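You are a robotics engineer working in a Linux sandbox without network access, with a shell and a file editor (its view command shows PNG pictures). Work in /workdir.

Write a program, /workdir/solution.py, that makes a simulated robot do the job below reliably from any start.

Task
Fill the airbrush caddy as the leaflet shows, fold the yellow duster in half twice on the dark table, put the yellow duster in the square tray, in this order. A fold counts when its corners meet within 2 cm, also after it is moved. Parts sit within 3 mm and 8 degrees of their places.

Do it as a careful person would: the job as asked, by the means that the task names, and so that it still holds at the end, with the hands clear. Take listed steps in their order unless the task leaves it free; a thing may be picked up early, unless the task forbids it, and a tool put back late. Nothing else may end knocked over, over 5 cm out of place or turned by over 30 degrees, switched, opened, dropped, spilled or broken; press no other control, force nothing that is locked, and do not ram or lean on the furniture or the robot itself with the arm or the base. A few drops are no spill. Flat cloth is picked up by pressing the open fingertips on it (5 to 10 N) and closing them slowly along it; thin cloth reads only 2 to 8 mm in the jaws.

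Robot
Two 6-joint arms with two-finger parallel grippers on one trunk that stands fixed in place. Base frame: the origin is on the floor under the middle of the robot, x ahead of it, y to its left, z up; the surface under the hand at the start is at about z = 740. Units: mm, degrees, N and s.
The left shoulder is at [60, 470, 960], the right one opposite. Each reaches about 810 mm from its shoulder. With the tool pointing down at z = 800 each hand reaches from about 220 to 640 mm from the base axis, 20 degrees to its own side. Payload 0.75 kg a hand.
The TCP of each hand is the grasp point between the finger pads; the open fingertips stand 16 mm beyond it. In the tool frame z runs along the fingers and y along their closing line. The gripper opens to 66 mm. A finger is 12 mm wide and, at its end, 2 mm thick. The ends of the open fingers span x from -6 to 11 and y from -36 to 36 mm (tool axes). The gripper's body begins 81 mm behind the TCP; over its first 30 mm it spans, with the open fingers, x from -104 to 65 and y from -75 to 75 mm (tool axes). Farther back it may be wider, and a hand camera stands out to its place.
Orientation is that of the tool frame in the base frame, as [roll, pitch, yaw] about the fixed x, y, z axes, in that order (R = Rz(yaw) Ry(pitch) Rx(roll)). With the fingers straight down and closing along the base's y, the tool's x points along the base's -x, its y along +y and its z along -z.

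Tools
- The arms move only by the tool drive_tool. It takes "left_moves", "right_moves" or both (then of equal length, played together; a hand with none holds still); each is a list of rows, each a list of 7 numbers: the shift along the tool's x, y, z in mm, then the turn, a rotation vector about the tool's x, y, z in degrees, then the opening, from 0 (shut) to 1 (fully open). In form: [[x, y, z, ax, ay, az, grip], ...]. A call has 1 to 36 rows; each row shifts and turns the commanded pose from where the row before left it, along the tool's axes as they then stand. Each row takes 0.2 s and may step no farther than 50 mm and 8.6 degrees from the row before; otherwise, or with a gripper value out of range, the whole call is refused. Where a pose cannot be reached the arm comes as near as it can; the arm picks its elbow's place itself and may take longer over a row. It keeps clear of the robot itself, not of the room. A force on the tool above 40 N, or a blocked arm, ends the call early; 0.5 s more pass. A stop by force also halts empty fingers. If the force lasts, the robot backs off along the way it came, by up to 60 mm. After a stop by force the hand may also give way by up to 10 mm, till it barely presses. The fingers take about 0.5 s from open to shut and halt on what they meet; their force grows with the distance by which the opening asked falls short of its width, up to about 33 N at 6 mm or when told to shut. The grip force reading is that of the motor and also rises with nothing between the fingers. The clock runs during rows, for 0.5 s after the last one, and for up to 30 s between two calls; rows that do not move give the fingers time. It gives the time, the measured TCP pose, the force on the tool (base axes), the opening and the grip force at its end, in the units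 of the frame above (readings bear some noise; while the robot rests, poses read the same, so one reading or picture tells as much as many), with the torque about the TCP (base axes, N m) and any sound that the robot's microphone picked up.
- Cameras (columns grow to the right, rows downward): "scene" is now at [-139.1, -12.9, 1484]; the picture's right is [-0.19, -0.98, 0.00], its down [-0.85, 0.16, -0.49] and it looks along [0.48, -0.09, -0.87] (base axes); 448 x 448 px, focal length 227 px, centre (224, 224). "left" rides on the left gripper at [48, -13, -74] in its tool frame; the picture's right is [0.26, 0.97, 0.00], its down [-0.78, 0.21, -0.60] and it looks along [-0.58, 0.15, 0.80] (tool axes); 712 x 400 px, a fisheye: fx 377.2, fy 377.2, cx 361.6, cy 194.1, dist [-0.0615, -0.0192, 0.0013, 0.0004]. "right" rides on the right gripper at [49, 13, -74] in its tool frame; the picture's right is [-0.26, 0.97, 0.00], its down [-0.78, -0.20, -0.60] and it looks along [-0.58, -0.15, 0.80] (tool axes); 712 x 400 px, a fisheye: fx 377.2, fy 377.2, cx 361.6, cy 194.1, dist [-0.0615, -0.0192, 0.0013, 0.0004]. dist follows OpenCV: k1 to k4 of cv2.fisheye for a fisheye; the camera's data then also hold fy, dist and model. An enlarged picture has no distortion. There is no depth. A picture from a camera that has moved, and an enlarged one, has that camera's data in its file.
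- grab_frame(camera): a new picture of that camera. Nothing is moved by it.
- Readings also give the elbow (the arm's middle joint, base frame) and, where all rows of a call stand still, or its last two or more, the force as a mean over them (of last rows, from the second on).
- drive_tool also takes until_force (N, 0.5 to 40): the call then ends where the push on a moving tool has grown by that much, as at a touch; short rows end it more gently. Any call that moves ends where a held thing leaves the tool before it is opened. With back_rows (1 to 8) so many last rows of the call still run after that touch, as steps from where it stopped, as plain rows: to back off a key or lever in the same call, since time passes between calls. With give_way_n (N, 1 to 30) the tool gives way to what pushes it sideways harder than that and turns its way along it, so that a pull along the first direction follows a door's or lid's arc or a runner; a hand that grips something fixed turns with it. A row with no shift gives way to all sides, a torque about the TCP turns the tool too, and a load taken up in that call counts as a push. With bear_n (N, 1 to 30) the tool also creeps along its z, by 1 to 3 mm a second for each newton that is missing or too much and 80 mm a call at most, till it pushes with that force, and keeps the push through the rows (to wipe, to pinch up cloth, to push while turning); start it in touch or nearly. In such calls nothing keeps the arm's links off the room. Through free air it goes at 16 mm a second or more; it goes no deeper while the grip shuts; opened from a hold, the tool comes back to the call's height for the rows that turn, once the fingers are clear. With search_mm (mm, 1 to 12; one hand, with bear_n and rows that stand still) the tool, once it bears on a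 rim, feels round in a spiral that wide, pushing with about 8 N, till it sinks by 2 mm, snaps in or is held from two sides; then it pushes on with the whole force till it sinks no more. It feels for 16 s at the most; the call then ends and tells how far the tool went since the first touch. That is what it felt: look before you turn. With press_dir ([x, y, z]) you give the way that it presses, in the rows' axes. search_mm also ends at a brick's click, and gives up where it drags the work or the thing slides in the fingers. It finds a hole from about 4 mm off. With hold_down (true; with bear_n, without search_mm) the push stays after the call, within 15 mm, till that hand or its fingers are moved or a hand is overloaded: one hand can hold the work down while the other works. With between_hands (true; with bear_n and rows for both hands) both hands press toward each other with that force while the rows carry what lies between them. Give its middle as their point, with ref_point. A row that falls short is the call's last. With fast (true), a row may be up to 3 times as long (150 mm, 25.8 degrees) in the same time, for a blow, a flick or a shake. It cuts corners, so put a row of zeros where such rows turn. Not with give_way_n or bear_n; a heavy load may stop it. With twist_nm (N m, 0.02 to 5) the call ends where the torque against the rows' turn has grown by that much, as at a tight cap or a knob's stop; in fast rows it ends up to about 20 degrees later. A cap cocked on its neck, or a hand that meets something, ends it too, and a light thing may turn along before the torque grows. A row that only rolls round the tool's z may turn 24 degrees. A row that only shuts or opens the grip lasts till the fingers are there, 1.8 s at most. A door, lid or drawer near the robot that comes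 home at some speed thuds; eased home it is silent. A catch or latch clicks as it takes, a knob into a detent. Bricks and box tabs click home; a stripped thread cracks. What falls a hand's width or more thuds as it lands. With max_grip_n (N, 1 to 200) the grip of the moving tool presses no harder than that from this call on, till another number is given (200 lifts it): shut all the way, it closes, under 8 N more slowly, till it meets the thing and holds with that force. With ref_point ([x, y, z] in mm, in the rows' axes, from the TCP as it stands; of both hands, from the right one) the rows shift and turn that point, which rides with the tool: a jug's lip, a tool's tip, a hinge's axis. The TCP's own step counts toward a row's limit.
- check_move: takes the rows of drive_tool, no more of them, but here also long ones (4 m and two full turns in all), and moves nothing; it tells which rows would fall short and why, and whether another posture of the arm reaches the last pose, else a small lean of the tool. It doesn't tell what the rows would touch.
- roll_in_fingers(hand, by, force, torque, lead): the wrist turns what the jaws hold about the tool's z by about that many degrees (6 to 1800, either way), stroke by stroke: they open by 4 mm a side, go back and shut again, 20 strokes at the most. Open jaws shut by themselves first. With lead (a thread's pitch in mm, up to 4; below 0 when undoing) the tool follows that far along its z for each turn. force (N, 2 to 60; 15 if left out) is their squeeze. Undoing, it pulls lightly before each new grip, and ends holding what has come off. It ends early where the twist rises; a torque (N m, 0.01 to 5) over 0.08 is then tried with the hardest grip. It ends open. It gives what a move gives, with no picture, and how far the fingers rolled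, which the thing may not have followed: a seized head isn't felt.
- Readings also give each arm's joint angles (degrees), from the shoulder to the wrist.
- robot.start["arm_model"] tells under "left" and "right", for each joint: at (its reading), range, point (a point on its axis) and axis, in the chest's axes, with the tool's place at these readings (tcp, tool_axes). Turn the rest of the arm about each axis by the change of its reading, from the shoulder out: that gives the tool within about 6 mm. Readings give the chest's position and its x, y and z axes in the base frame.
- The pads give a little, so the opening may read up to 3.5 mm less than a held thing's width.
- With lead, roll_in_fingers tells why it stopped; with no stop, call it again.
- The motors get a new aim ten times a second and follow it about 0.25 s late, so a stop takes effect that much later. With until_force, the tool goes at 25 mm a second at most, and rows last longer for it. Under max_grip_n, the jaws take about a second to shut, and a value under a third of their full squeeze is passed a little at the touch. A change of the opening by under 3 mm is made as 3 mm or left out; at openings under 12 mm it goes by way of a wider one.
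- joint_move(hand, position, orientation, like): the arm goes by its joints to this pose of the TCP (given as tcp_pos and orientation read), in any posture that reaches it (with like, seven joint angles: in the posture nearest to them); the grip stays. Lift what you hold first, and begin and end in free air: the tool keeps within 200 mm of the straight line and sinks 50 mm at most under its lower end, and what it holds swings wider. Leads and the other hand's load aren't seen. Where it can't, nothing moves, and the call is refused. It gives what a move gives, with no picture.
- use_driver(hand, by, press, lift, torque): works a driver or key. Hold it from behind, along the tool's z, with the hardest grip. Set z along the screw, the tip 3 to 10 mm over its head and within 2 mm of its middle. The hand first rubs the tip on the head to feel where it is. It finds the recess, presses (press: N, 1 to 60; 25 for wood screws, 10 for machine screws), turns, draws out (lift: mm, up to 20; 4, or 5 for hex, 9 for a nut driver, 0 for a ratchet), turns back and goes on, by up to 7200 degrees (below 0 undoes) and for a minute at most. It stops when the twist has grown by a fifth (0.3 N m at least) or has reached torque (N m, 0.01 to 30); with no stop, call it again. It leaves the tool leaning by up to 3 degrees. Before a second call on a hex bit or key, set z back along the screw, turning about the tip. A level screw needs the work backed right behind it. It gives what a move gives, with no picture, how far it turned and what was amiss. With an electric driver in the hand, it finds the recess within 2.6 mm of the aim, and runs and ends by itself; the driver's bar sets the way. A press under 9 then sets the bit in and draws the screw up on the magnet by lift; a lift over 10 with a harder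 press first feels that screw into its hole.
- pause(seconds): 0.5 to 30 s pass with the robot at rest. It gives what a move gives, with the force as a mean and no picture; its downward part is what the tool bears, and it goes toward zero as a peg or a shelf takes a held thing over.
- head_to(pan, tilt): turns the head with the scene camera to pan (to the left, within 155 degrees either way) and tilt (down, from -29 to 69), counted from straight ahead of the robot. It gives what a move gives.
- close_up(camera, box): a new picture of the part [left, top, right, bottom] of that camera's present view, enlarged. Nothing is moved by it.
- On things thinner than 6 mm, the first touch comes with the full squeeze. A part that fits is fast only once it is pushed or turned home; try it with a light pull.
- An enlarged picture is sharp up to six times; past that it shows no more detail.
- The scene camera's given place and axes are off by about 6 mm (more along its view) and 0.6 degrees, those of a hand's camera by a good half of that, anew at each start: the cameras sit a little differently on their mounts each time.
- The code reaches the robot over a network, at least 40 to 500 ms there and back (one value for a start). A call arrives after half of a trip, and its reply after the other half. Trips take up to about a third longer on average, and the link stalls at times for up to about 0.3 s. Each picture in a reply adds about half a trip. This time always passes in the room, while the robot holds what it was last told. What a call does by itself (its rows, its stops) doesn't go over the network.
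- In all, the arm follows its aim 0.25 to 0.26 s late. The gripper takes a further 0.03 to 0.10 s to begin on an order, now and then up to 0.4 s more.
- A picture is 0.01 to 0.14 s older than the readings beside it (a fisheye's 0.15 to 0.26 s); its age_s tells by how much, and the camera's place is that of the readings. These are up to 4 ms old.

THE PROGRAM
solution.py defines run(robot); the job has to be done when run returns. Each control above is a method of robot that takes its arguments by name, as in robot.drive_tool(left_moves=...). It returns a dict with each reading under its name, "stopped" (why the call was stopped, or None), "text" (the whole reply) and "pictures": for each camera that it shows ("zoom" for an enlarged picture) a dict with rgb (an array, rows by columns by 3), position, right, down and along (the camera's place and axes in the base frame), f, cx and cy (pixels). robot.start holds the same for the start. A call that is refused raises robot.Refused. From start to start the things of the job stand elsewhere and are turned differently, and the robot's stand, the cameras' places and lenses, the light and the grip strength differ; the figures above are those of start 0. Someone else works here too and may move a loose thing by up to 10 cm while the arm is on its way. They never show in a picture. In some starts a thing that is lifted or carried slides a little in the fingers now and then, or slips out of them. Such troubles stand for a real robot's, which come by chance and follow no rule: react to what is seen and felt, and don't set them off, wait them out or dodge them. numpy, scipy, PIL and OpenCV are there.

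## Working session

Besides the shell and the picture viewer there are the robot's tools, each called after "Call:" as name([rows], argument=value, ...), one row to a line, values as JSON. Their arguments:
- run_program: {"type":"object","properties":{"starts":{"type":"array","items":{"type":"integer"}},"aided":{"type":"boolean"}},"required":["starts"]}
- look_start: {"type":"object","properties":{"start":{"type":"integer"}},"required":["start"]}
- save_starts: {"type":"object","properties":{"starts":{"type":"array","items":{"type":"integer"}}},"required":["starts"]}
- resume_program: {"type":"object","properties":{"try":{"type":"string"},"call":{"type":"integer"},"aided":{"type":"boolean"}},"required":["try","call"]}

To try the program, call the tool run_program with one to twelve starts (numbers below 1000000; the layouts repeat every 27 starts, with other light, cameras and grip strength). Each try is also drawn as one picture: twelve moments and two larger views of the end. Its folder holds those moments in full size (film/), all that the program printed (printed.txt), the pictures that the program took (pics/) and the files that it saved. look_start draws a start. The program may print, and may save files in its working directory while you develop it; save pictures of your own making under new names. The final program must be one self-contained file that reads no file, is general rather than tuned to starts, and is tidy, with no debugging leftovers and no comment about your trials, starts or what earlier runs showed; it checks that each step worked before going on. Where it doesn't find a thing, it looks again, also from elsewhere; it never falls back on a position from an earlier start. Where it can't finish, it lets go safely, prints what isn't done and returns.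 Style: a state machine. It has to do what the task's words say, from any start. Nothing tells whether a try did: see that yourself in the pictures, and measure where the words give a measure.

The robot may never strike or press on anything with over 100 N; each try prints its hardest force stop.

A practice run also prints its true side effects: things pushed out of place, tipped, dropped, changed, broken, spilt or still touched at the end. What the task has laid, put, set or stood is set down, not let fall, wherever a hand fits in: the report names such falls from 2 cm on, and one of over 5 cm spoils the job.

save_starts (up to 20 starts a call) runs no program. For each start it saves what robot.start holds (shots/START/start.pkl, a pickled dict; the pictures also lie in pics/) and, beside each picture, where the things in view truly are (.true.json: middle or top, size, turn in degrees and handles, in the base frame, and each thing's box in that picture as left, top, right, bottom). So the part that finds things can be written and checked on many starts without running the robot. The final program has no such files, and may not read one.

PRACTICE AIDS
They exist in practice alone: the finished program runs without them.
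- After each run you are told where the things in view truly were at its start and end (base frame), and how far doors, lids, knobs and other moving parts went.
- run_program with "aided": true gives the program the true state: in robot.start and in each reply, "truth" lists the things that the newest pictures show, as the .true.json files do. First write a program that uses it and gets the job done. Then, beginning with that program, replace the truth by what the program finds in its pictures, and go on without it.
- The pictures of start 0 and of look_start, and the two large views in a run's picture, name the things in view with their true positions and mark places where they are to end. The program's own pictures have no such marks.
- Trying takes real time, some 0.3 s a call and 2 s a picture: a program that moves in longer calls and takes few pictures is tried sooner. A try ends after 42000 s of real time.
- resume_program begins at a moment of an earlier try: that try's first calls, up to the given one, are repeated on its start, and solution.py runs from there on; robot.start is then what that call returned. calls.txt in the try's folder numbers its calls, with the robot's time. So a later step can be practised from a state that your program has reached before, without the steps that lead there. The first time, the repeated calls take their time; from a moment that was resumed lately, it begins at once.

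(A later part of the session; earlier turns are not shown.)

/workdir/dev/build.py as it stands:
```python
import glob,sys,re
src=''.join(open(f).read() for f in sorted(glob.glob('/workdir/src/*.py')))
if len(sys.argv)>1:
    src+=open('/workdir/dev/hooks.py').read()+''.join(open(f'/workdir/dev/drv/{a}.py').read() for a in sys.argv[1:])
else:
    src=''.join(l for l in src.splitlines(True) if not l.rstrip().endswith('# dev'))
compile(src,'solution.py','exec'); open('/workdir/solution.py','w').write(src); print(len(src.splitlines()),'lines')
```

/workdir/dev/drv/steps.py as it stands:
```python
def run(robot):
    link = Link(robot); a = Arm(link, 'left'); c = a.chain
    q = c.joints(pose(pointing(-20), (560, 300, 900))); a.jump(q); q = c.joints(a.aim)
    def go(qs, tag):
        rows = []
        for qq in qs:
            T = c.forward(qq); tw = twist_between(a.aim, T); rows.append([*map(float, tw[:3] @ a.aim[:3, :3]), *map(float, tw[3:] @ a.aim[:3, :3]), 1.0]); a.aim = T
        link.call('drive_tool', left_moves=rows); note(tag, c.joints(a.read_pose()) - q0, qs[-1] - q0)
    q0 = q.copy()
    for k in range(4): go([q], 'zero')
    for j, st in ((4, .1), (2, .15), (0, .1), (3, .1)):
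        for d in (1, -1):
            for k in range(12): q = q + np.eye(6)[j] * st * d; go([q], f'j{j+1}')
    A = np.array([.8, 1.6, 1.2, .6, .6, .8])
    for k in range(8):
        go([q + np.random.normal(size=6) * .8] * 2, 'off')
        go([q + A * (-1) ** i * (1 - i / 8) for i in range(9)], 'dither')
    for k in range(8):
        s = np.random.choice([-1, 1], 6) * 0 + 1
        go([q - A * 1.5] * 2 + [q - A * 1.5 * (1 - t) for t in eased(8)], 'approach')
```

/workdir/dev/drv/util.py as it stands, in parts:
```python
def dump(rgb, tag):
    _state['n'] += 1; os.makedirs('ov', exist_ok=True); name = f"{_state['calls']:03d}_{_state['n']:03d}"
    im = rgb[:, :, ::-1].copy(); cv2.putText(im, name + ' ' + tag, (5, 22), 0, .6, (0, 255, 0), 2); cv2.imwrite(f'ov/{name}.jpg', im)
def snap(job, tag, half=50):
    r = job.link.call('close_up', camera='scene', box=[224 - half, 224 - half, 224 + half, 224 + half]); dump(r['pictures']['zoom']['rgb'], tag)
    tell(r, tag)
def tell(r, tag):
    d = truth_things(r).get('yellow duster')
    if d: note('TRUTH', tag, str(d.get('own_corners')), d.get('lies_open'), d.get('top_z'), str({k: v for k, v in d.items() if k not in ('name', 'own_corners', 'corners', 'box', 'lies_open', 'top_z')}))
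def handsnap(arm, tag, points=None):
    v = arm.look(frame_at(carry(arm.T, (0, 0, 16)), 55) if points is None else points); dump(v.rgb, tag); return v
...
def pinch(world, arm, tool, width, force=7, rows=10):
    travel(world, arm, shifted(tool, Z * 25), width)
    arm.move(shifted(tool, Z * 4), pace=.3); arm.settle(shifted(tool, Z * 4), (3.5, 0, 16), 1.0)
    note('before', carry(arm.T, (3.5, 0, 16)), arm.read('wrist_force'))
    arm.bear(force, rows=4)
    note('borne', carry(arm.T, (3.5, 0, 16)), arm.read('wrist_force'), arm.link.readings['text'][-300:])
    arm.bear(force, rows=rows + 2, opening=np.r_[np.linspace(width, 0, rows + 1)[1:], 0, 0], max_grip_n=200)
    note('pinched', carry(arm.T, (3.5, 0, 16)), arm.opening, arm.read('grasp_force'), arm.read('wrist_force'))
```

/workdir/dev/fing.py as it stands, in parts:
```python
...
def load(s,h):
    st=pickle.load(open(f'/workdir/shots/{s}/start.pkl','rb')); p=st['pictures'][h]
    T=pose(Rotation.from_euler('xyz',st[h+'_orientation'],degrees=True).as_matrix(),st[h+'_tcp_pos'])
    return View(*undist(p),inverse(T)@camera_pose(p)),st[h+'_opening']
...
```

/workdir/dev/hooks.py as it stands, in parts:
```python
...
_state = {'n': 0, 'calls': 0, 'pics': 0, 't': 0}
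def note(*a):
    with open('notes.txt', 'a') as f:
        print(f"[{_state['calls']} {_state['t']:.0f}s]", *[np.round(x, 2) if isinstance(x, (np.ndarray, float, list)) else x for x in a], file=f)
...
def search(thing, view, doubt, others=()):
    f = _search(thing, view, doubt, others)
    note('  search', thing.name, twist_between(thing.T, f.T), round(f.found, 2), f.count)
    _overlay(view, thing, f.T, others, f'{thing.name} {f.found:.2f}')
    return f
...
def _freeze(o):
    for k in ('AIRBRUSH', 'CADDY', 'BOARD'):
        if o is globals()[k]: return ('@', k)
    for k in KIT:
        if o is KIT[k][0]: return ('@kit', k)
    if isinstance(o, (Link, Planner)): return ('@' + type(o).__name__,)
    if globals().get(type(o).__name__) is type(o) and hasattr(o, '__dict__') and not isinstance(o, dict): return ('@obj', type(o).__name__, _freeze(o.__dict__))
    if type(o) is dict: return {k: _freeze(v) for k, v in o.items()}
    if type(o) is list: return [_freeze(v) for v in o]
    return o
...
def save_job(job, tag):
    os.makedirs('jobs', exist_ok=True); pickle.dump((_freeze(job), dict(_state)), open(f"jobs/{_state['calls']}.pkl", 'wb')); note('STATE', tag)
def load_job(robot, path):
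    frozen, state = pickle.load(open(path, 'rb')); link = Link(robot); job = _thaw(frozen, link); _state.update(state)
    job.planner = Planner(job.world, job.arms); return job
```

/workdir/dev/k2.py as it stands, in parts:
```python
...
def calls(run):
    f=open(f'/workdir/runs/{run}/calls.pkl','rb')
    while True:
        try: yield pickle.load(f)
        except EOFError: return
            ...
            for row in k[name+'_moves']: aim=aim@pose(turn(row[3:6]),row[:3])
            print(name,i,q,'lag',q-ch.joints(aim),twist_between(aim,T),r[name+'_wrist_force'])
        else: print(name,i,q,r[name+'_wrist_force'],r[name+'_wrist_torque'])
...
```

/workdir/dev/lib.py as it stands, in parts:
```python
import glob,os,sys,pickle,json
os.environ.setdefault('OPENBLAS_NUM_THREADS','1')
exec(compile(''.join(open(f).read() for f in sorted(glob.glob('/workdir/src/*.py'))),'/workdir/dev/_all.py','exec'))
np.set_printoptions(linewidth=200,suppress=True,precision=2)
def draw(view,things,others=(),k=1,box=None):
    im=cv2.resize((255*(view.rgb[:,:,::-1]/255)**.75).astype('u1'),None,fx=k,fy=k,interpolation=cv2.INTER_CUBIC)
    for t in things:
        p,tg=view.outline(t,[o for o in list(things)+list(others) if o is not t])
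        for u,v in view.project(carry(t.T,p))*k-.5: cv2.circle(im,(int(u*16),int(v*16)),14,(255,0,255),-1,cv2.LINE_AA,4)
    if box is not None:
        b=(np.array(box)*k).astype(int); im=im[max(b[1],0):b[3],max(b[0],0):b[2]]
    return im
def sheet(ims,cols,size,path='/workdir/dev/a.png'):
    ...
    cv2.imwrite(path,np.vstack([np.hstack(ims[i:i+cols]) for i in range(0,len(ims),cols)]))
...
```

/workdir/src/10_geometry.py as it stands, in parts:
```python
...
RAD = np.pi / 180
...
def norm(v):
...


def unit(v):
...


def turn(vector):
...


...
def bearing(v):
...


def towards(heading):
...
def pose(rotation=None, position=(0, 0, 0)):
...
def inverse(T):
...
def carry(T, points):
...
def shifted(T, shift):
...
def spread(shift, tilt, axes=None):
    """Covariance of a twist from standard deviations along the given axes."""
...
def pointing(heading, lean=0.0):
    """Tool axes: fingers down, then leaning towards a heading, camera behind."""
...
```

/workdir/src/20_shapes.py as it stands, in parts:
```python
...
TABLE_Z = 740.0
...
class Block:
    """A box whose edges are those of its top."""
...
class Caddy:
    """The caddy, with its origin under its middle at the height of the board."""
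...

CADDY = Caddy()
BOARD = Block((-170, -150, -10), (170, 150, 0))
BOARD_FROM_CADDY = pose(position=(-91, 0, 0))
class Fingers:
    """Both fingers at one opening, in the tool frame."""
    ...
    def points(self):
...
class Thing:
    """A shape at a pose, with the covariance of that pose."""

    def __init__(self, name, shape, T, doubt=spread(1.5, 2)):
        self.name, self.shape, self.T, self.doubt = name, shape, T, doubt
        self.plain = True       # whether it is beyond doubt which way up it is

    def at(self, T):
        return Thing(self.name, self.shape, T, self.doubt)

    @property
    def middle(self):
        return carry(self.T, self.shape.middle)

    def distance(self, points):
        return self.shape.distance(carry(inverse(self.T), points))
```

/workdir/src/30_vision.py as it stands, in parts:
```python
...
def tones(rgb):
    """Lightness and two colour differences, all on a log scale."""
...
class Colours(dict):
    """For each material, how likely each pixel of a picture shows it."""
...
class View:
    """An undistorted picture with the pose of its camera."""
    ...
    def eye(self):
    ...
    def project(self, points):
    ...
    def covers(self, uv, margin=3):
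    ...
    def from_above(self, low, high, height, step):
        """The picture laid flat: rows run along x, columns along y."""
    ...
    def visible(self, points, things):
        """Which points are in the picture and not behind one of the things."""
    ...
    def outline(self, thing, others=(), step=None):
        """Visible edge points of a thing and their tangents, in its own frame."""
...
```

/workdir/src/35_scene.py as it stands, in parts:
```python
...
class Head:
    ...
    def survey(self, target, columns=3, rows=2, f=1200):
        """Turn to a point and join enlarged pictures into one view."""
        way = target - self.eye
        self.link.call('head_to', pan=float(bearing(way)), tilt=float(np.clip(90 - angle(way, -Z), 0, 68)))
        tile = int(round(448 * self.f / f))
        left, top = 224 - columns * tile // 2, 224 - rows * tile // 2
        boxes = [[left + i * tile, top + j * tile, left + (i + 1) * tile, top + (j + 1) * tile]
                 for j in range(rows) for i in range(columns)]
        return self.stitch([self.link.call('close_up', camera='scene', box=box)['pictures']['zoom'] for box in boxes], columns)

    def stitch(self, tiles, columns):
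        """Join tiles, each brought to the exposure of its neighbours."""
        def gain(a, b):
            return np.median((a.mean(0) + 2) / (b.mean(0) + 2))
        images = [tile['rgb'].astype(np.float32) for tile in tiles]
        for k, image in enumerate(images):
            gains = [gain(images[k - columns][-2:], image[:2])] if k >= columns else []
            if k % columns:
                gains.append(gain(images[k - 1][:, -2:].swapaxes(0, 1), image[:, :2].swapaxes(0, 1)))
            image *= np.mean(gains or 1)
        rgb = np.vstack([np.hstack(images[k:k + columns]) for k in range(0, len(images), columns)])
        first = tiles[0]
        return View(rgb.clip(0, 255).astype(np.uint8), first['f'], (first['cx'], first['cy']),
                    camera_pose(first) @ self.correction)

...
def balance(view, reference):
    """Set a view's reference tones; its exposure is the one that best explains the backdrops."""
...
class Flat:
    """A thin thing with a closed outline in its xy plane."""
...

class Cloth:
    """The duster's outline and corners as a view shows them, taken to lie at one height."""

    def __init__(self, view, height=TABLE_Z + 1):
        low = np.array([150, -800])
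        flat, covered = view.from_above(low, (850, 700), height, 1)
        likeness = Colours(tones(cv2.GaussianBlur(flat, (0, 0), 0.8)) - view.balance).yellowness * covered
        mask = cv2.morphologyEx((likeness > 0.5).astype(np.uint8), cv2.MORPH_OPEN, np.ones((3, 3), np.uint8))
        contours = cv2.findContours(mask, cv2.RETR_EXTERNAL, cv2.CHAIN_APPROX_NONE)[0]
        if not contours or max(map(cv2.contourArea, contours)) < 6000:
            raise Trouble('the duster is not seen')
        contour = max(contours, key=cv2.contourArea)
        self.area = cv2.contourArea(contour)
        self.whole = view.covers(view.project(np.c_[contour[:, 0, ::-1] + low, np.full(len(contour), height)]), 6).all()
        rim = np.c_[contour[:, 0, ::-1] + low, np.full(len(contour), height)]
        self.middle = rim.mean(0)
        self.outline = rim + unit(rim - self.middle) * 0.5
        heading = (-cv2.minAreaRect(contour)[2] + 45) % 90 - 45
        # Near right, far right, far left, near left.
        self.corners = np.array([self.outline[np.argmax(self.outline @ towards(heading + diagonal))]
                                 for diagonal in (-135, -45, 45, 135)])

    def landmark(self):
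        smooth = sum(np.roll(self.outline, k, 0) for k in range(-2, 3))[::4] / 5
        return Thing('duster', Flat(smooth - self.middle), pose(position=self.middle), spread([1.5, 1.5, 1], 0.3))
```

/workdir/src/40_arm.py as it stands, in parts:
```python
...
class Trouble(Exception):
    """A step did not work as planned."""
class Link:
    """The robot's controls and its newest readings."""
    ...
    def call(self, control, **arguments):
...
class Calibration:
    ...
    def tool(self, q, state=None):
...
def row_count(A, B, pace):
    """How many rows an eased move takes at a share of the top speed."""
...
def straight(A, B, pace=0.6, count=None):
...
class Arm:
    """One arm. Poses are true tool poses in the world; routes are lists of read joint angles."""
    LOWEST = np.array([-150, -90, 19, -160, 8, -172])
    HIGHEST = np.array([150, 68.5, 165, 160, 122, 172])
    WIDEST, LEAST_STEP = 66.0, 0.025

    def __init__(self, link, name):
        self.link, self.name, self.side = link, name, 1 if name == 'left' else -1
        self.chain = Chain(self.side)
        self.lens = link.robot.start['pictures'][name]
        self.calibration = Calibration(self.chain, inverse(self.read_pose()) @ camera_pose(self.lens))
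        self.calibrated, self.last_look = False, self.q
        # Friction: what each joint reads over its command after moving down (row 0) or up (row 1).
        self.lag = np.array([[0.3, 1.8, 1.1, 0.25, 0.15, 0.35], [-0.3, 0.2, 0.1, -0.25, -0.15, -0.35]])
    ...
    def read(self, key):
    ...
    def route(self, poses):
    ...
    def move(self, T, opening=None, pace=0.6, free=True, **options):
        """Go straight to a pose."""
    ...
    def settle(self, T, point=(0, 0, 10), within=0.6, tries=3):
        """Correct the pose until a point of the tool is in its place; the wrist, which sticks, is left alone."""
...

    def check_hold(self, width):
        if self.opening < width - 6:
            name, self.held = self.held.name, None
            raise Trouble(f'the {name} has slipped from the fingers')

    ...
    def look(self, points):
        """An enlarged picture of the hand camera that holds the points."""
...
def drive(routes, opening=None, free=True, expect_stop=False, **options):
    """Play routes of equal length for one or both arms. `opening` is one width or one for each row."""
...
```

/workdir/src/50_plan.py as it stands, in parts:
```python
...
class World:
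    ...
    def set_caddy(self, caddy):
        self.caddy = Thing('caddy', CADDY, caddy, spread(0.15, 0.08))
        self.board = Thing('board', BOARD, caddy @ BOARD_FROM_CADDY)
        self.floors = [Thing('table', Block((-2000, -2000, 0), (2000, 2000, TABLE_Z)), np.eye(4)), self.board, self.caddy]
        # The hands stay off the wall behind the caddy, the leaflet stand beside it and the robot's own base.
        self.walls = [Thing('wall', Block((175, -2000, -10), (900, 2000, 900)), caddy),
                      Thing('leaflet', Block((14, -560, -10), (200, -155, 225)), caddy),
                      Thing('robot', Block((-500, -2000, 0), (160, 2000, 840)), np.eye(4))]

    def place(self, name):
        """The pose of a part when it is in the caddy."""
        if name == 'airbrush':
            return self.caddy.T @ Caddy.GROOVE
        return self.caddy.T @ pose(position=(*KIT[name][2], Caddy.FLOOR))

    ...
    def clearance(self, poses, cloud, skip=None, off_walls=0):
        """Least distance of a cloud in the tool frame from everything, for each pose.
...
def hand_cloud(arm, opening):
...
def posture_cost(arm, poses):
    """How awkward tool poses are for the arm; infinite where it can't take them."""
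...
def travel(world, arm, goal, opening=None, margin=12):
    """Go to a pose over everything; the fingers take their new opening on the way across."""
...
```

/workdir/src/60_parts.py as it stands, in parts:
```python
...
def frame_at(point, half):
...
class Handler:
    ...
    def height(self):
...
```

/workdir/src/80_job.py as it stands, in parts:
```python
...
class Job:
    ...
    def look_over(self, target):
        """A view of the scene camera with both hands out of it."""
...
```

View /workdir/dev/a.png

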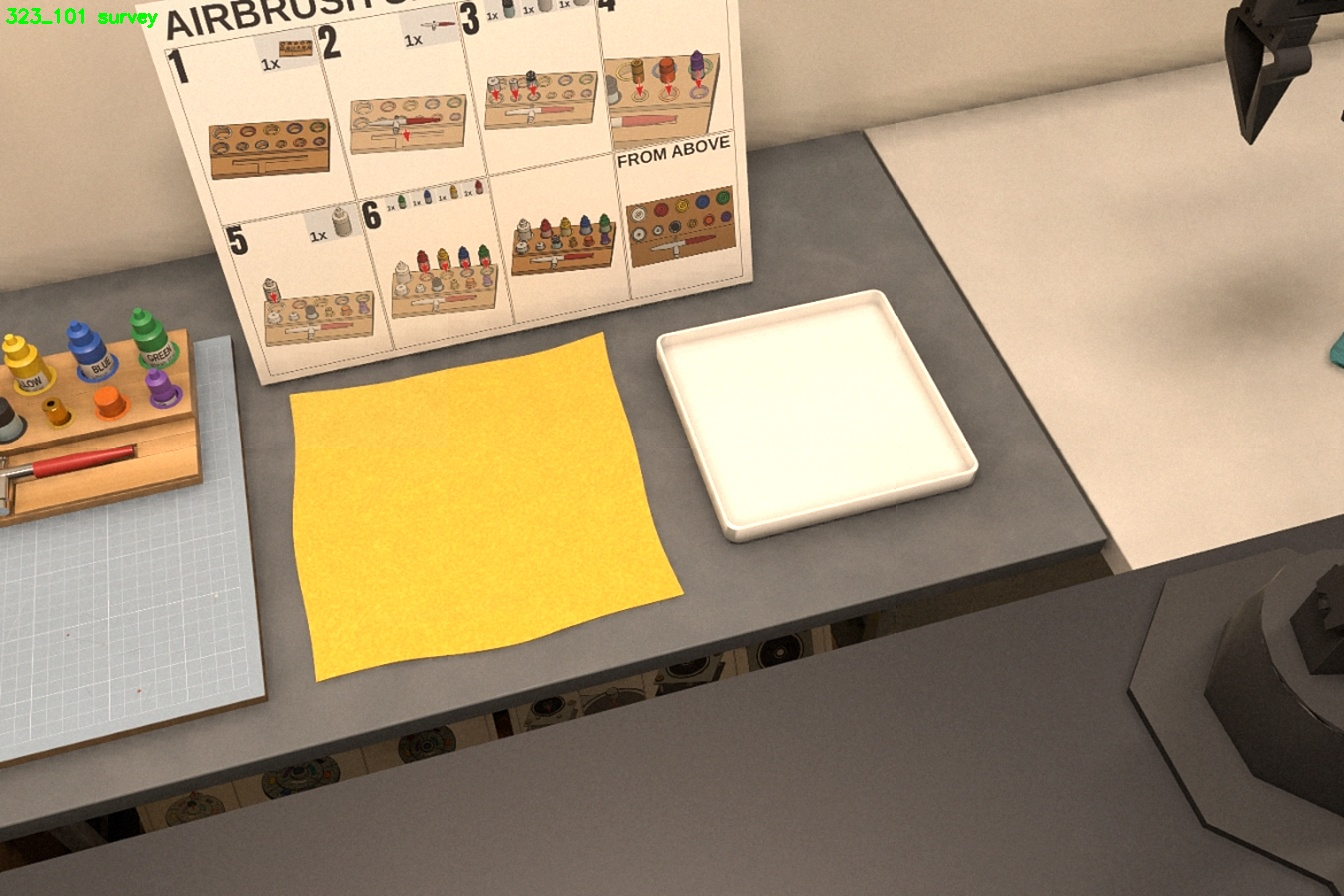

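```bash
cd /workdir && python - <<'E'
p='src/35_scene.py'; s=open(p).read()
i=s.index('class Cloth:')
s=s[:i]+'''def yellow_outline(view, low, high, height):
    """The outline of the largest yellow patch in a rectangle at one height, and its area."""
    flat, covered = view.from_above(low, high, height, 1)
    likeness = Colours(tones(cv2.GaussianBlur(flat, (0, 0), 0.8)) - view.balance).yellowness * covered
    mask = cv2.morphologyEx((likeness > 0.5).astype(np.uint8), cv2.MORPH_OPEN, np.ones((3, 3), np.uint8))
    contours = cv2.findContours(mask, cv2.RETR_EXTERNAL, cv2.CHAIN_APPROX_NONE)[0]
    if not contours or max(map(cv2.contourArea, contours)) < 150:
        raise Trouble('the duster is not seen')
    contour = max(contours, key=cv2.contourArea)
    return np.c_[contour[:, 0, ::-1] + low, np.full(len(contour), height)], cv2.contourArea(contour)


def cloth_corner(view, near, outward, reach=45):
    """The duster's corner that points outward, sought round a place."""
    rim, _ = yellow_outline(view, near[:2] - reach, near[:2] + reach, near[2])
    corner = rim[np.argmax(rim @ outward)] + unit(outward)
    if abs(corner - near).max() > reach - 3 or not view.visible(corner + np.outer((3, 6), unit(outward)), []).all():
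        raise Trouble("the duster's corner is not seen")
    return corner


class Cloth:
    """The duster's outline and corners as a view shows them, taken to lie at one height."""

    def __init__(self, view, height=TABLE_Z + 1):
        rim, self.area = yellow_outline(view, (150, -800), (850, 700), height)
        if self.area < 6000:
            raise Trouble('the duster is not seen')
        self.whole = view.covers(view.project(rim), 6).all()
        self.middle = rim.mean(0)
        self.outline = rim + unit(rim - self.middle) * 0.5
        self.heading = (cv2.minAreaRect(np.float32(rim[:, :2]))[2] + 45) % 90 - 45
        # Near right, far right, far left, near left.
        self.corners = np.array([self.outline[np.argmax(self.outline @ towards(self.heading + diagonal))]
                                 for diagonal in (-135, -45, 45, 135)])

    def edge_near(self, point, outward):
        """Where a line through a point leaves the duster."""
        offsets = self.outline - point
        along = offsets @ outward
        return point + outward * along[norm(offsets - np.outer(along, outward)) < 5].max(initial=-99)

    def landmark(self):
        smooth = sum(np.roll(self.outline, k, 0) for k in range(-2, 3))[::4] / 5
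        return Thing('duster', Flat(smooth - self.middle), pose(position=self.middle), spread([1.5, 1.5, 1], 0.3))


def find_tray(view):
    """The tray, as a light square on dark ground."""
    low, step, half = np.array([150, -800]), 4.0, 42
    flat, covered = view.from_above(low, (850, 700), TABLE_Z + 12, step)
    image = tones(flat) - view.balance
    light = np.clip(image[..., 0] - 2 * abs(image[..., 2] - 0.12) + 0.25, 0, 0.4) / 0.4
    cells = np.dstack(np.meshgrid(*[np.arange(-half, half + 1) * step] * 2, [0], indexing='ij'))
    best = (-1, None)
    for heading in range(-45, 45, 5):
        out = abs(cells @ turn(Z * heading)).max(-1)
        inside, border = np.float32(out < 92), np.float32((out > 108) & (out < 120))
        score = (cv2.filter2D(np.float32(light * covered), -1, inside / inside.sum())
                 - cv2.filter2D(np.float32(np.where(covered, light, 0.7)), -1, border / border.sum()))
        cell = np.unravel_index(score.argmax(), score.shape)
        if score[cell] > best[0]:
            best = (score[cell], pose(turn(Z * heading), (*(low + np.array(cell) * step), TABLE_Z)))
    note('tray match', best[0], best[1][:3, 3])  # dev
    if best[0] < 0.5:
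        raise Trouble('the tray is not seen')
    tray = Thing('tray', TRAY, best[1])
    found = search(tray, view, spread([4, 4, 0.3], [0.1, 0.1, 2]))
    return tray.at(found.T) if found.found > 0.5 else tray
'''
open(p,'w').write(s)
p='src/20_shapes.py'; s=open(p).read()
s=s.replace('''CADDY = Caddy()
''','''class Tray:
    """The square tray, with its origin under its middle."""
    HALF, RIM, FLOOR = 100.0, 22.0, 4.0
    middle, reach = Z * 11, 142

    def __init__(self):
        self.outside = Block((-self.HALF, -self.HALF, 0), (self.HALF, self.HALF, self.RIM))
        self.hollow = Block((4 - self.HALF, 4 - self.HALF, self.FLOOR), (self.HALF - 4, self.HALF - 4, 500))

    def distance(self, points):
        return np.maximum(self.outside.distance(points), -self.hollow.distance(points))

    def edges(self, eye, step):
        return self.outside.edges(eye, step)


CADDY, TRAY = Caddy(), Tray()
''')
open(p,'w').write(s)
p='src/50_plan.py'; s=open(p).read()
s=s.replace('''        self.floors = [Thing('table', Block((-2000, -2000, 0), (2000, 2000, TABLE_Z)), np.eye(4)), self.board, self.caddy]
''','''        self.table = Thing('table', Block((-2000, -2000, 0), (2000, 2000, TABLE_Z)), np.eye(4))
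''')
s=s.replace('''    def place(self, name):
''','''    @property
    def floors(self):
        """What things may stand on."""
        return [self.table, self.board, self.caddy] + ([self.tray] if self.tray else [])

    def place(self, name):
''',1)
open(p,'w').write(s)
p='dev/hooks.py'; s=open(p).read()
s=s.replace("('AIRBRUSH', 'CADDY', 'BOARD')","('AIRBRUSH', 'CADDY', 'BOARD', 'TRAY')")
s=s.replace("    job.planner = Planner","    job.world.__dict__.pop('floors', 0); job.world.set_caddy(job.world.caddy.T); job.planner = Planner")
open(p,'w').write(s)
E
cat > src/70_cloth.py <<'E'


# ------------------------------------------------------ handling the duster

TIP = np.array([3.5, 0, Fingers.TIP])       # the middle of the fingertips
P = dict(opening=34, bite=20, side=10, force=7, rise=125, beyond=0, back=-10, stroke=20, rows=8, scoop=0, low=6, two_bite=26, two_beyond=0)  # dev


def tips_at(rotation, point):
    return pose(rotation, point - rotation @ TIP)


def best_attitude(world, arm, point, options, opening):
    """Of rotations with their costs, the cheapest in which the arm has its fingertips at a point, with room."""
    poses = np.array([tips_at(rotation, point) for rotation, _ in options])
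    gap = world.clearance(shifted(poses, Z * 6), hand_cloud(arm, opening), off_walls=5)
    cost = (np.array([cost for _, cost in options]) + posture_cost(arm, poses)
            + np.where(gap > 2.5, np.maximum(8 - gap, 0) ** 2 / 8, np.inf))
    if not np.isfinite(cost.min()):
        raise Trouble(f'the {arm.name} hand does not reach the duster')
    return poses[cost.argmin(), :3, :3]


class Pinch:
    """One or two hands that hold an edge of the duster. `ahead` points from that edge across the duster."""

    def __init__(self, world, ahead):
        self.world, self.ahead, self.upright = world, ahead, {}

    @property
    def arms(self):
        return list(self.upright)

    def tips(self, arm):
        return carry(arm.T, TIP)

    def approach(self, arm, edge, bite, cameras):
        """Bring the open fingers over the edge: one over the cloth, one beside it."""
        point = (edge + self.ahead * (bite - P['opening'] / 2)) * (1, 1, 0) + Z * TABLE_Z
        options = [(turn(self.ahead * lean) @ pointing(bearing(-camera)), (lean / 12) ** 2)
                   for camera in cameras for lean in range(-40, 41, 4)]
        rotation = best_attitude(self.world, arm, point, options, P['opening'])
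        self.upright[arm] = pointing(bearing(-rotation[:, 0]))
        point = point + Z * 5 * abs(rotation[2, 0])
        travel(self.world, arm, tips_at(rotation, point + Z * 22), P['opening'])
        arm.move(tips_at(rotation, point + Z * 6), pace=0.3)
        arm.settle(tips_at(rotation, point + Z * 5), TIP, 1.2, 2)
        note('approach', arm.name, point, self.tips(arm), arm.T[:3, :3].ravel(), arm.q)  # dev

    def close(self):
        """Press the fingertips down and close them slowly."""
        before = {arm: arm.read('wrist_force')[2] for arm in self.arms}
        drive({arm: arm.route(straight(arm.T, shifted(arm.T, Z * (TABLE_Z - 1 - self.tips(arm)[2])), count=3))
               for arm in self.arms}, free=False)
        note('touch', *[np.r_[self.tips(arm), arm.read('wrist_force')] for arm in self.arms], str(before))  # dev
        for k in range(P.get('steps', 1)):
            drive({arm: arm.pushing(-Z * P['force'] / P.get('steps', 1)) for arm in self.arms}, free=False)
            note('press', *[np.r_[self.tips(arm), arm.read('wrist_force')] for arm in self.arms])  # dev
        rows = P['rows']
        drive({arm: [arm.q] * (rows + 2) for arm in self.arms}, np.r_[np.linspace(P['opening'], 0, rows + 1)[1:], 0, 0],
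              False, max_grip_n=200)
        note('closed', *[np.r_[self.tips(arm), arm.read('wrist_force'), arm.opening, arm.read('grasp_force')] for arm in self.arms])  # dev

    def go(self, points, rotations=None, pace=0.3, opening=None):
        """Take each hand's fingertips straight to a point."""
        goals = {arm: tips_at(arm.T[:3, :3] if rotations is None else rotations[arm], points[arm]) for arm in self.arms}
        count = max(row_count(arm.T, goal, pace) for arm, goal in goals.items())
        tip = pose(position=TIP)
        drive({arm: arm.route(straight(arm.T @ tip, goal @ tip, count=count) @ inverse(tip)) for arm, goal in goals.items()},
              opening, False)
        note('go', *[np.r_[self.tips(arm) - points[arm], arm.opening] for arm in self.arms])  # dev

    def shift(self, ahead, up, **options):
        self.go({arm: self.tips(arm) + self.ahead * ahead + Z * up for arm in self.arms}, **options)

    def attitudes(self, points, wish):
        """How each hand is to stand at a point; it would like to lean `wish` degrees ahead."""
        across = np.cross(self.ahead, Z)
        return {arm: best_attitude(self.world, arm, points[arm], [
            (turn(across * forward) @ turn(self.ahead * lean) @ upright, (lean / 25) ** 2 + ((forward - wish) / 20) ** 2)
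            for lean in range(-45, 46, 5) for forward in range(-40, 51, 5)], 20) for arm, upright in self.upright.items()}

    def let_go(self, stroke):
        drive({arm: [arm.q] * 3 for arm in self.arms}, np.array([8, 14, 20]), False)
        self.shift(stroke, 25, pace=0.15)
        self.shift(0, 50)


def fold_away(job):
    """Fold the duster's near edge onto its far edge with both hands."""
    world, cloth, (left, right) = job.world, job.world.duster, job.arms
    near_right, far_right, far_left, near_left = cloth.corners
    ahead = unit(far_right + far_left - near_right - near_left)
    inward = {left: np.cross(ahead, Z), right: np.cross(Z, ahead)}
    near, far = {left: near_left, right: near_right}, {left: far_left, right: far_right}
    pinch = Pinch(world, ahead)
    for arm in job.arms:
        pinch.approach(arm, cloth.edge_near(near[arm] + inward[arm] * P['side'], -ahead), P['bite'], [inward[arm]])
    pinch.close()
    snap(job, 'pinched')  # dev
    pinch.go({arm: near[arm] + inward[arm] * (P['side'] + 1) + Z * P['rise'] for arm in job.arms})
    snap(job, 'risen')  # dev
    far = {arm: far[arm] - ahead * (P['rise'] - 15) for arm in job.arms}
    rotations = pinch.attitudes({arm: far[arm] + inward[arm] * P['side'] for arm in job.arms}, P['back'])
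    pinch.go({arm: far[arm] + inward[arm] * (P['side'] + 1) - ahead * 60 + Z * 65 for arm in job.arms}, rotations)
    for arm in job.arms:
        view = arm.look(np.vstack([frame_at(far[arm], 50), pinch.tips(arm)]))
        dump(view.rgb, 'corner')  # dev
        seen = cloth_corner(view, far[arm], ahead - inward[arm])
        note('corner', seen, seen - far[arm])  # dev
        far[arm] = seen
    snap(job, 'over')  # dev
    goals = {arm: far[arm] + inward[arm] * (P['side'] + 1) + ahead * P['beyond'] + Z * P['low'] for arm in job.arms}
    pinch.go(goals, pinch.attitudes(goals, P['back']), pace=0.2)
    snap(job, 'laid'); [handsnap(arm, 'laid') for arm in job.arms]  # dev
    pinch.let_go(P['stroke'])


def fold_across(job):
    """Fold the right end of the halved duster onto its left end."""
    world, cloth, arm = job.world, job.world.duster, job.arms[1]
    near_right, far_right, far_left, near_left = cloth.corners
    ahead = unit(far_left + near_left - near_right - far_right)
    along = np.cross(ahead, Z)
    edge = cloth.edge_near((near_right + far_right) / 2, -ahead)
    bulge = ((near_right + far_right) / 2 - edge) @ ahead
    pinch = Pinch(world, ahead)
    pinch.approach(arm, edge, P['two_bite'], [along, -along])
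    pinch.close()
    snap(job, 'pinched')  # dev
    pinch.go({arm: edge + Z * P['rise']})
    snap(job, 'risen')  # dev
    expected = [corner - ahead * (P['rise'] - 15) for corner in (near_left, far_left)]
    goals = {arm: np.mean(expected, 0)}
    pinch.go({arm: goals[arm] - ahead * 70 + Z * 75}, pinch.attitudes(goals, P['back']))
    view = job.head.glance(np.vstack([frame_at(corner, 60) for corner in expected]))
    dump(view.rgb, 'corners'); snap(job, 'over')  # dev
    try:  # dev
        seen = [cloth_corner(view, corner, ahead + side * along) for corner, side in zip(expected, (-1, 1))]
    except Trouble as t: note(t); seen = expected  # dev
    note('corners', np.array(seen).ravel(), (np.array(seen) - expected).ravel(), bulge)  # dev
    goals = {arm: np.mean(seen, 0) + ahead * (bulge + P['two_beyond']) + Z * (P['low'] + 3)}
    pinch.go(goals, pinch.attitudes(goals, P['back']), pace=0.2)
    snap(job, 'laid'); handsnap(arm, 'laid')  # dev
    pinch.let_go(P['stroke'])


def stow(job):
    """Take the folded duster by its open edges and lay it in the tray."""
    world, cloth, arm, tray = job.world, job.world.duster, job.arms[1], job.world.tray
    near_right, far_right, far_left, near_left = cloth.corners
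    ahead = unit(near_right + far_right - far_left - near_left)
    along = np.cross(ahead, Z)
    edge = cloth.edge_near((near_left + far_left) / 2, -ahead)
    length = (cloth.outline @ ahead).max() - edge @ ahead
    pinch = Pinch(world, ahead)
    pinch.approach(arm, edge, P['two_bite'], [along, -along])
    pinch.close()
    snap(job, 'pinched')  # dev
    pinch.go({arm: edge + ahead * 40 + Z * (length + Tray.RIM + 10)})
    snap(job, 'risen')  # dev
    squared = turn(Z * ((bearing(tray.T[:3, 0]) - bearing(ahead) + 45) % 90 - 45))
    pinch.ahead, pinch.upright[arm] = squared @ ahead, squared @ pinch.upright[arm]
    floor = carry(tray.T, Z * Tray.FLOOR)
    goals = {arm: floor - pinch.ahead * (length / 2 - 8) + Z * 8}
    rotations = pinch.attitudes(goals, 10)
    pinch.go({arm: floor + pinch.ahead * 15 + Z * (length + Tray.RIM + 6)}, rotations)
    snap(job, 'over tray')  # dev
    pinch.go({arm: floor + Z * length * 0.65})
    snap(job, 'touching')  # dev
    pinch.go(goals, pace=0.2)
    snap(job, 'laid'); handsnap(arm, 'laid')  # dev
    pinch.let_go(0)
E
python - <<'E'
p='/workdir/src/40_arm.py'; s=open(p).read()
s=s.replace('''    def check_hold(self, width):''','''    def pushing(self, force):
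        """A route that makes the soft joints push with a force on what the tool touches."""
        q, T = self.q, self.T
        reach = np.array([self.calibration.tool(q + step)[:3, 3] - T[:3, 3] for step in np.eye(6)]) / RAD / 1000
        return q + np.outer((0.5, 1), reach @ force / self.STIFFNESS)

    def check_hold(self, width):''')
s=s.replace('''    WIDEST, LEAST_STEP = 66.0, 0.025
''','''    STIFFNESS = np.array([1.4, 1.4, 1.4, 1.4, 1.4, 1.4])     # N m per degree
    WIDEST, LEAST_STEP = 66.0, 0.025
''')
open(p,'w').write(s)
p='/workdir/src/35_scene.py'; s=open(p).read()
s=s.replace('''    def stitch(self, tiles, columns):''','''    def glance(self, points):
        """One enlarged picture that holds the points, without turning the head."""
        uv = View(np.zeros((1, 1, 3), np.uint8), self.f, (224, 224), self.T).project(points)
        half = max(np.ptp(uv, axis=0).max() / 2 + 2, 38)
        centre = np.clip((uv.min(0) + uv.max(0)) / 2, half, 448 - half)
        box = np.r_[centre - half, centre + half].astype(int).tolist()
        view = self.stitch([self.link.call('close_up', camera='scene', box=box)['pictures']['zoom']], 1)
        balance(view, self.tones)
        return view

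    def stitch(self, tiles, columns):''')
s=s.replace('''        return self.stitch([self.link.call('close_up', camera='scene', box=box)['pictures']['zoom'] for box in boxes], columns)
''','''        view = self.stitch([self.link.call('close_up', camera='scene', box=box)['pictures']['zoom'] for box in boxes], columns)
        self.T = view.T
        return view
''')
open(p,'w').write(s)
E
cd dev; python - <<'E'
from lib import *
import lib,time
lib.note=print
d=pickle.load(open('/workdir/runs/011_start12/survey.pkl','rb')); v=View(d['rgb'],d['f'],d['centre'],d['T']); v.balance=d['balance']
t=time.time(); tr=find_tray(v); print(tr.T[:3,3],bearing(tr.T[:3,0]),time.time()-t); c=Cloth(v); print(c.corners,c.heading)
print(cloth_corner(v,c.corners[1]+(10,-12,0),X-Y))
import pickle
f=open('/workdir/runs/011_start12/calls.pkl','rb')
for i in range(9):
    c,k,r=pickle.load(f)
    if c=='close_up': z=r['pictures']['zoom']; print(k,z['along'],z['f'],z['cx'],z['cy'])
E
```

```text
tray match 1.0 [ 422. -292.  740.]
[ 420.55 -289.89  740.21] 0.7148549531083731 0.147566556930542
[[ 290.65 -148.35  741.  ]
 [ 552.35 -152.35  741.  ]
 [ 553.36  106.34  741.  ]
 [ 291.65  110.36  741.  ]] -0.9022293090820312
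[ 552.06 -153.06  741.  ]
{'camera': 'scene', 'box': [127, 159, 192, 224]} [ 0.58 -0.16 -0.79] 1207.8 668.6 448.0
{'camera': 'scene', 'box': [192, 159, 257, 224]} [ 0.58 -0.16 -0.79] 1207.8 220.6 448.0
{'camera': 'scene', 'box': [257, 159, 322, 224]} [ 0.58 -0.16 -0.79] 1207.8 -227.4 448.0
{'camera': 'scene', 'box': [127, 224, 192, 289]} [ 0.58 -0.16 -0.79] 1207.8 668.6 0.0
{'camera': 'scene', 'box': [192, 224, 257, 289]} [ 0.58 -0.16 -0.79] 1207.8 220.6 0.0
{'camera': 'scene', 'box': [257, 224, 322, 289]} [ 0.58 -0.16 -0.79] 1207.8 -227.4 0.0
```

```bash
cd /workdir && cat >> dev/drv/util.py <<'E'
def cloth_look(job, tag):
    view = job.look_over(job.world.duster.middle - 100 * Y); dump(view.rgb, tag); tell(_last[0], tag)
    pickle.dump(dict(rgb=view.rgb, f=view.f, centre=view.centre, T=view.T, balance=view.balance), open(f'{tag}.pkl', 'wb'))
    job.world.duster = d = Cloth(view); note('cloth', d.corners[:, :2].ravel(), d.area, d.whole); return view
_last = [None]; _call2 = Link.call
def _keep(self, c, **k):
    _last[0] = r = _call2(self, c, **k); return r
Link.call = _keep
def snap(job, tag, half=170):
    dump(job.head.glance(frame_at(job.world.duster.middle + 30 * Z - 30 * X - 200 * Y * ('tray' in _state), half)).rgb, tag); tell(_last[0], tag)
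def cloth_all(job):
    world = job.world; L, R = job.arms
    world.tray = find_tray(cloth_look(job, 'flat'))
    fold_away(job); cloth_look(job, 'half'); save_job(job, 'half')
    fold_across(job); cloth_look(job, 'quarter'); save_job(job, 'quarter')
    _state['tray'] = 1
    stow(job); cloth_look(job, 'stowed')
E
cat > dev/drv/c2.py <<'E'

def run(robot):
    job = load_job(robot, '/workdir/runs/010_start12/jobs/315.pkl'); keep = dict(_state)
    other = load_job(robot, '/workdir/runs/011_start12/jobs/341.pkl'); _state.update(keep)
    for a, b in zip(job.arms, other.arms): a.calibration, a.calibrated, a.tones = b.calibration, True, b.tones
    job.arms[1].lag = other.arms[1].lag
    P['steps'] = 2
    cloth_all(job)
E
python dev/build.py util c2
```

```text
2387 lines
```

Call:
resume_program(try="010_start12", call=315, aided=true)

```text
start 12: the program crashed; ended at 605 s after 20 calls; force stops 0; side effects: duster is still touched; picture: runs/012_start12/film.png
truly, at the start (base frame, mm): airbrush middle [317.0, 280.0, 756.0], turned -90.0 degrees; red paint bottle middle [391.0, 379.0, 781.0], turned 141.0 degrees; yellow paint bottle middle [347.0, 387.0, 781.0], turned -83.0 degrees; blue paint bottle middle [443.0, 371.0, 781.0], turned -36.0 degrees; green paint bottle middle [380.0, 314.0, 781.0], turned -179.0 degrees; cleaner bottle middle [317.0, 162.0, 784.0], turned -107.0 degrees; large colour cup middle [392.0, 258.0, 765.0], turned 36.0 degrees; small colour cup middle [474.0, 15.0, 754.0], turned -45.0 degrees; moisture trap middle [485.0, 67.0, 763.0], turned 167.0 degrees; brass hose coupler middle [261.0, 223.0, 755.0], turned -148.0 degrees; nozzle pot middle [349.0, 429.0, 764.0], turned -155.0 degrees; needle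 oil bottle middle [527.0, 453.0, 761.0], turned -162.0 degrees; yellow duster middle [422.0, -24.0, 741.0], its own corners [[555.0, -160.0, 741.0], [559.0, 100.0, 741.0], [296.0, 107.0, 741.0], [292.0, -153.0, 741.0]], 100% lying open; dark table top [500.0, 0.0, 740.0], turned -90.0 degrees; square tray top [421.0, -295.0, 744.0], turned 90.0 degrees; airbrush project board middle [461.0, 290.0, 745.0], turned -90.0 degrees
truly, at the end (base frame, mm): airbrush middle [503.0, 290.0, 765.0], turned -90.0 degrees; red paint bottle middle [603.0, 332.0, 790.0], turned 112.0 degrees; yellow paint bottle middle [602.0, 285.0, 790.0], turned -113.0 degrees; blue paint bottle middle [604.0, 238.0, 790.0], turned -55.0 degrees; green paint bottle middle [603.0, 192.0, 790.0], turned -68.0 degrees; cleaner bottle middle [604.0, 384.0, 793.0], turned -87.0 degrees; large colour cup middle [558.0, 387.0, 774.0], turned 57.0 degrees; small colour cup middle [557.0, 345.0, 772.0], turned -35.0 degrees; moisture trap middle [557.0, 304.0, 781.0], turned -78.0 degrees; brass hose coupler middle [557.0, 266.0, 774.0], turned -148.0 degrees; nozzle pot middle [556.0, 227.0, 773.0], turned -61.0 degrees; needle oil bottle middle [557.0, 188.0, 780.0], turned -101.0 degrees; yellow duster middle [406.0, -16.0, 741.0], its own corners [[549.0, -141.0, 741.0], [525.0, 118.0, 741.0], [300.0, 105.0, 741.0], [291.0, -153.0, 740.0]], 96% lying open; dark table top [500.0, 0.0, 740.0], turned -90.0 degrees; square tray top [421.0, -295.0, 744.0], turned 90.0 degrees; square tray middle [421.0, -295.0, 751.0], turned -90.0 degrees
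Traceback (most recent call last):
  File "solution.py", line 2387, in run
    cloth_all(job)
    ~~~~~~~~~^^^^^
  File "solution.py", line 2376, in cloth_all
    fold_away(job); cloth_look(job, 'half'); save_job(job, 'half')
    ~~~~~~~~~^^^^^
  File "solution.py", line 2031, in fold_away
    pinch.close()
    ~~~~~~~~~~~^^
  File "solution.py", line 1992, in close
    drive({arm: [arm.q] * (rows + 2) for arm in self.arms}, np.r_[np.linspace(P['opening'], 0, rows + 1)[1:], 0, 0],
    ~~~~~^^^^^^^^^^^^^^^^^^^^^^^^^^^^^^^^^^^^^^^^^^^^^^^^^^^^^^^^^^^^^^^^^^^^^^^^^^^^^^^^^^^^^^^^^^^^^^^^^^^^^^^^^^^
  File "solution.py", line 1416, in drive
    raise Trouble(f'the move was stopped: {stopped}')
<run_path>.Trouble: the move was stopped: stopped in row 6 (right hand): the held thing left the tool; the commanded pose is now the measured one
```

```bash
cd /workdir; cut -c1-300 runs/012_start12/notes.txt; ls -la --time-style=full-iso runs/012_start12/ov | cut -c44-52,68- | tr '\n' ' '
```

```text
[323 569s] TRUTH flat [[555.0, -160.0, 741.0], [559.0, 100.0, 741.0], [296.0, 107.0, 741.0], [292.0, -153.0, 741.0]] 1.0 742.0 {'centre': [422.0, -24.0, 741.0]}
[323 569s] cloth [ 290.65 -148.35  552.35 -152.35  553.36  105.34  291.65  110.36] 66856.5 True
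[323 569s] tray match 1.0 [ 422. -292.  740.]
[323 569s]   search tray [-1.43  1.87  0.2  -0.08 -0.    0.71] 0.94 128
[327 583s] approach left [294.56 100.3  740.  ] [293.6  101.15 744.76] [-0.02 -1.    0.   -1.    0.02  0.   -0.   -0.   -1.  ] [ 57.4   34.97  99.35   0.15  44.52 143.6 ]
[331 594s] approach right [ 292.56 -138.38  740.  ] [ 292.72 -138.01  744.2 ] [ 0.01  1.    0.    1.   -0.01  0.    0.    0.   -1.  ] [ 54.7   30.45 108.66  -1.24  40.29 144.44]
[332 595s] touch [295.67  99.62 740.04  -2.7    4.3    4.  ] [ 292.44 -138.39  740.3    -2.5    -2.8     4.9 ] {<<run_path>.Arm object at 0x7fcf6bffaa50>: 1.5, <<run_path>.Arm object at 0x7fcf6c05a490>: -4.6}
[333 597s] press [295.95  99.29 739.64  -0.9    1.4   13.9 ] [ 293.01 -138.18  739.9     0.      3.3    14.  ]
[334 598s] press [296.13  99.09 739.54  -3.     2.2   17.1 ] [ 292.71 -138.29  739.9    -0.7     0.     14.1 ]
[335 605s] STOPPED stopped in row 6 (right hand): the held thing left the tool; the commanded pose is now the measured one
 14:38:57. . 14:43:42. .. 14:38:56. 323_101.jpg 14:38:57. 323_102.jpg 
```

```bash
cd /workdir && ls runs/012_start12/film; cd dev; python - <<'E'
import pickle
f=open('/workdir/runs/012_start12/calls.pkl','rb'); L=[]
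while True:
    try: L.append(pickle.load(f))
    except EOFError: break
print(L[-1][2]['text'])
E
```

```text
00_563s.png
01_563s.png
02_563s.png
03_594s.png
04_594s.png
05_594s.png
06_594s.png
07_594s.png
08_594s.png
09_605s.png
10_605s.png
11_605s.png
time_s: 605.1
left_tcp_pos: [301.0, 96.8, 757.7]
left_orientation: [-179.1, -1.4, -93.3]
left_wrist_force: [2.7, -2.4, 4.0]
left_mean force: [0.25, 1.2, 16.97]
left_wrist_torque: [0.01, -0.02, -0.03]
left_opening: 10.9
left_grasp_force: 3.5
left_joint angles: [57.0, 36.0, 0.0, 98.6, 0.2, 43.7, 143.6]
left_elbow: [182.0, 281.9, 1168.1]
right_tcp_pos: [296.4, -144.2, 758.0]
right_orientation: [178.8, -0.4, 90.8]
right_wrist_force: [0.3, 0.9, 3.3]
right_mean force: [0.55, 1.34, 12.61]
right_wrist_torque: [0.04, -0.01, 0.0]
right_opening: 7.0
right_grasp_force: 0.1
right_joint angles: [54.4, 30.9, 0.0, 108.9, -1.1, 39.2, 144.4]
right_elbow: [179.0, -302.9, 1187.2]
left joints allow a turn about the tool's z of: [320.0, -30.0]
right joints allow a turn about the tool's z of: [30.0, -320.0]
chest position: [-0.1, 0.0, 960.0]
chest axes: [[1.0, 0.0, 0.0001], [0.0, 1.0, 0.0], [-0.0001, 0.0, 1.0]]
head pan, tilt: [-12.5, 53.0]
stopped in row 6 (right hand): the held thing left the tool; the commanded pose is now the measured one
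```

View /workdir/runs/012_start12/film.png

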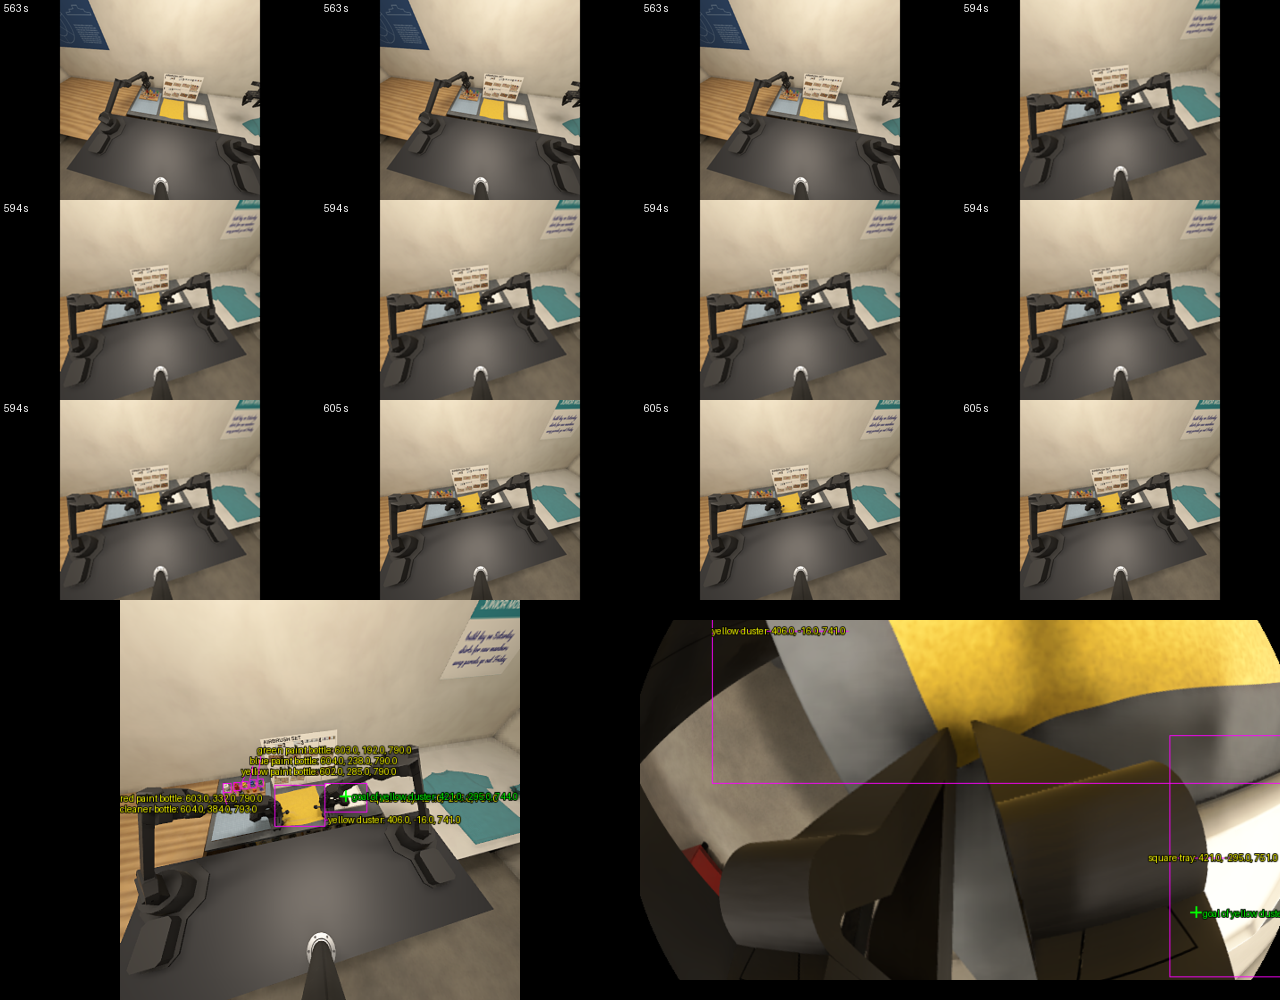

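```bash
cd /workdir && python - <<'E'
p='src/70_cloth.py'; s=open(p).read()
a=s.index("        rows = P['rows']\n"); b=s.index("    def go(self")
s=s[:a]+'''        for widths in np.array_split(np.r_[np.linspace(P['opening'], 0, P['rows'] + 1)[1:], 0], P.get('pieces', 1)):
            stopped = drive({arm: [arm.q] * len(widths) for arm in self.arms}, widths, False, True, max_grip_n=200)
            note('closed', *[np.r_[self.tips(arm), arm.read('wrist_force'), arm.opening, arm.read('grasp_force')] for arm in self.arms])  # dev
            [handsnap(arm, 'closing') for arm in self.arms]; tell(_last[0], 'closing')  # dev

'''+s[b:]
open(p,'w').write(s)
E
sed -i "s/    P\['steps'\] = 2/    P.update(force=2.0, pieces=3, rows=5, opening=38, bite=25, beyond=-20, two_beyond=-20, two_bite=28)/" dev/drv/c2.py
python dev/build.py util c2
```

```text
2387 lines
```

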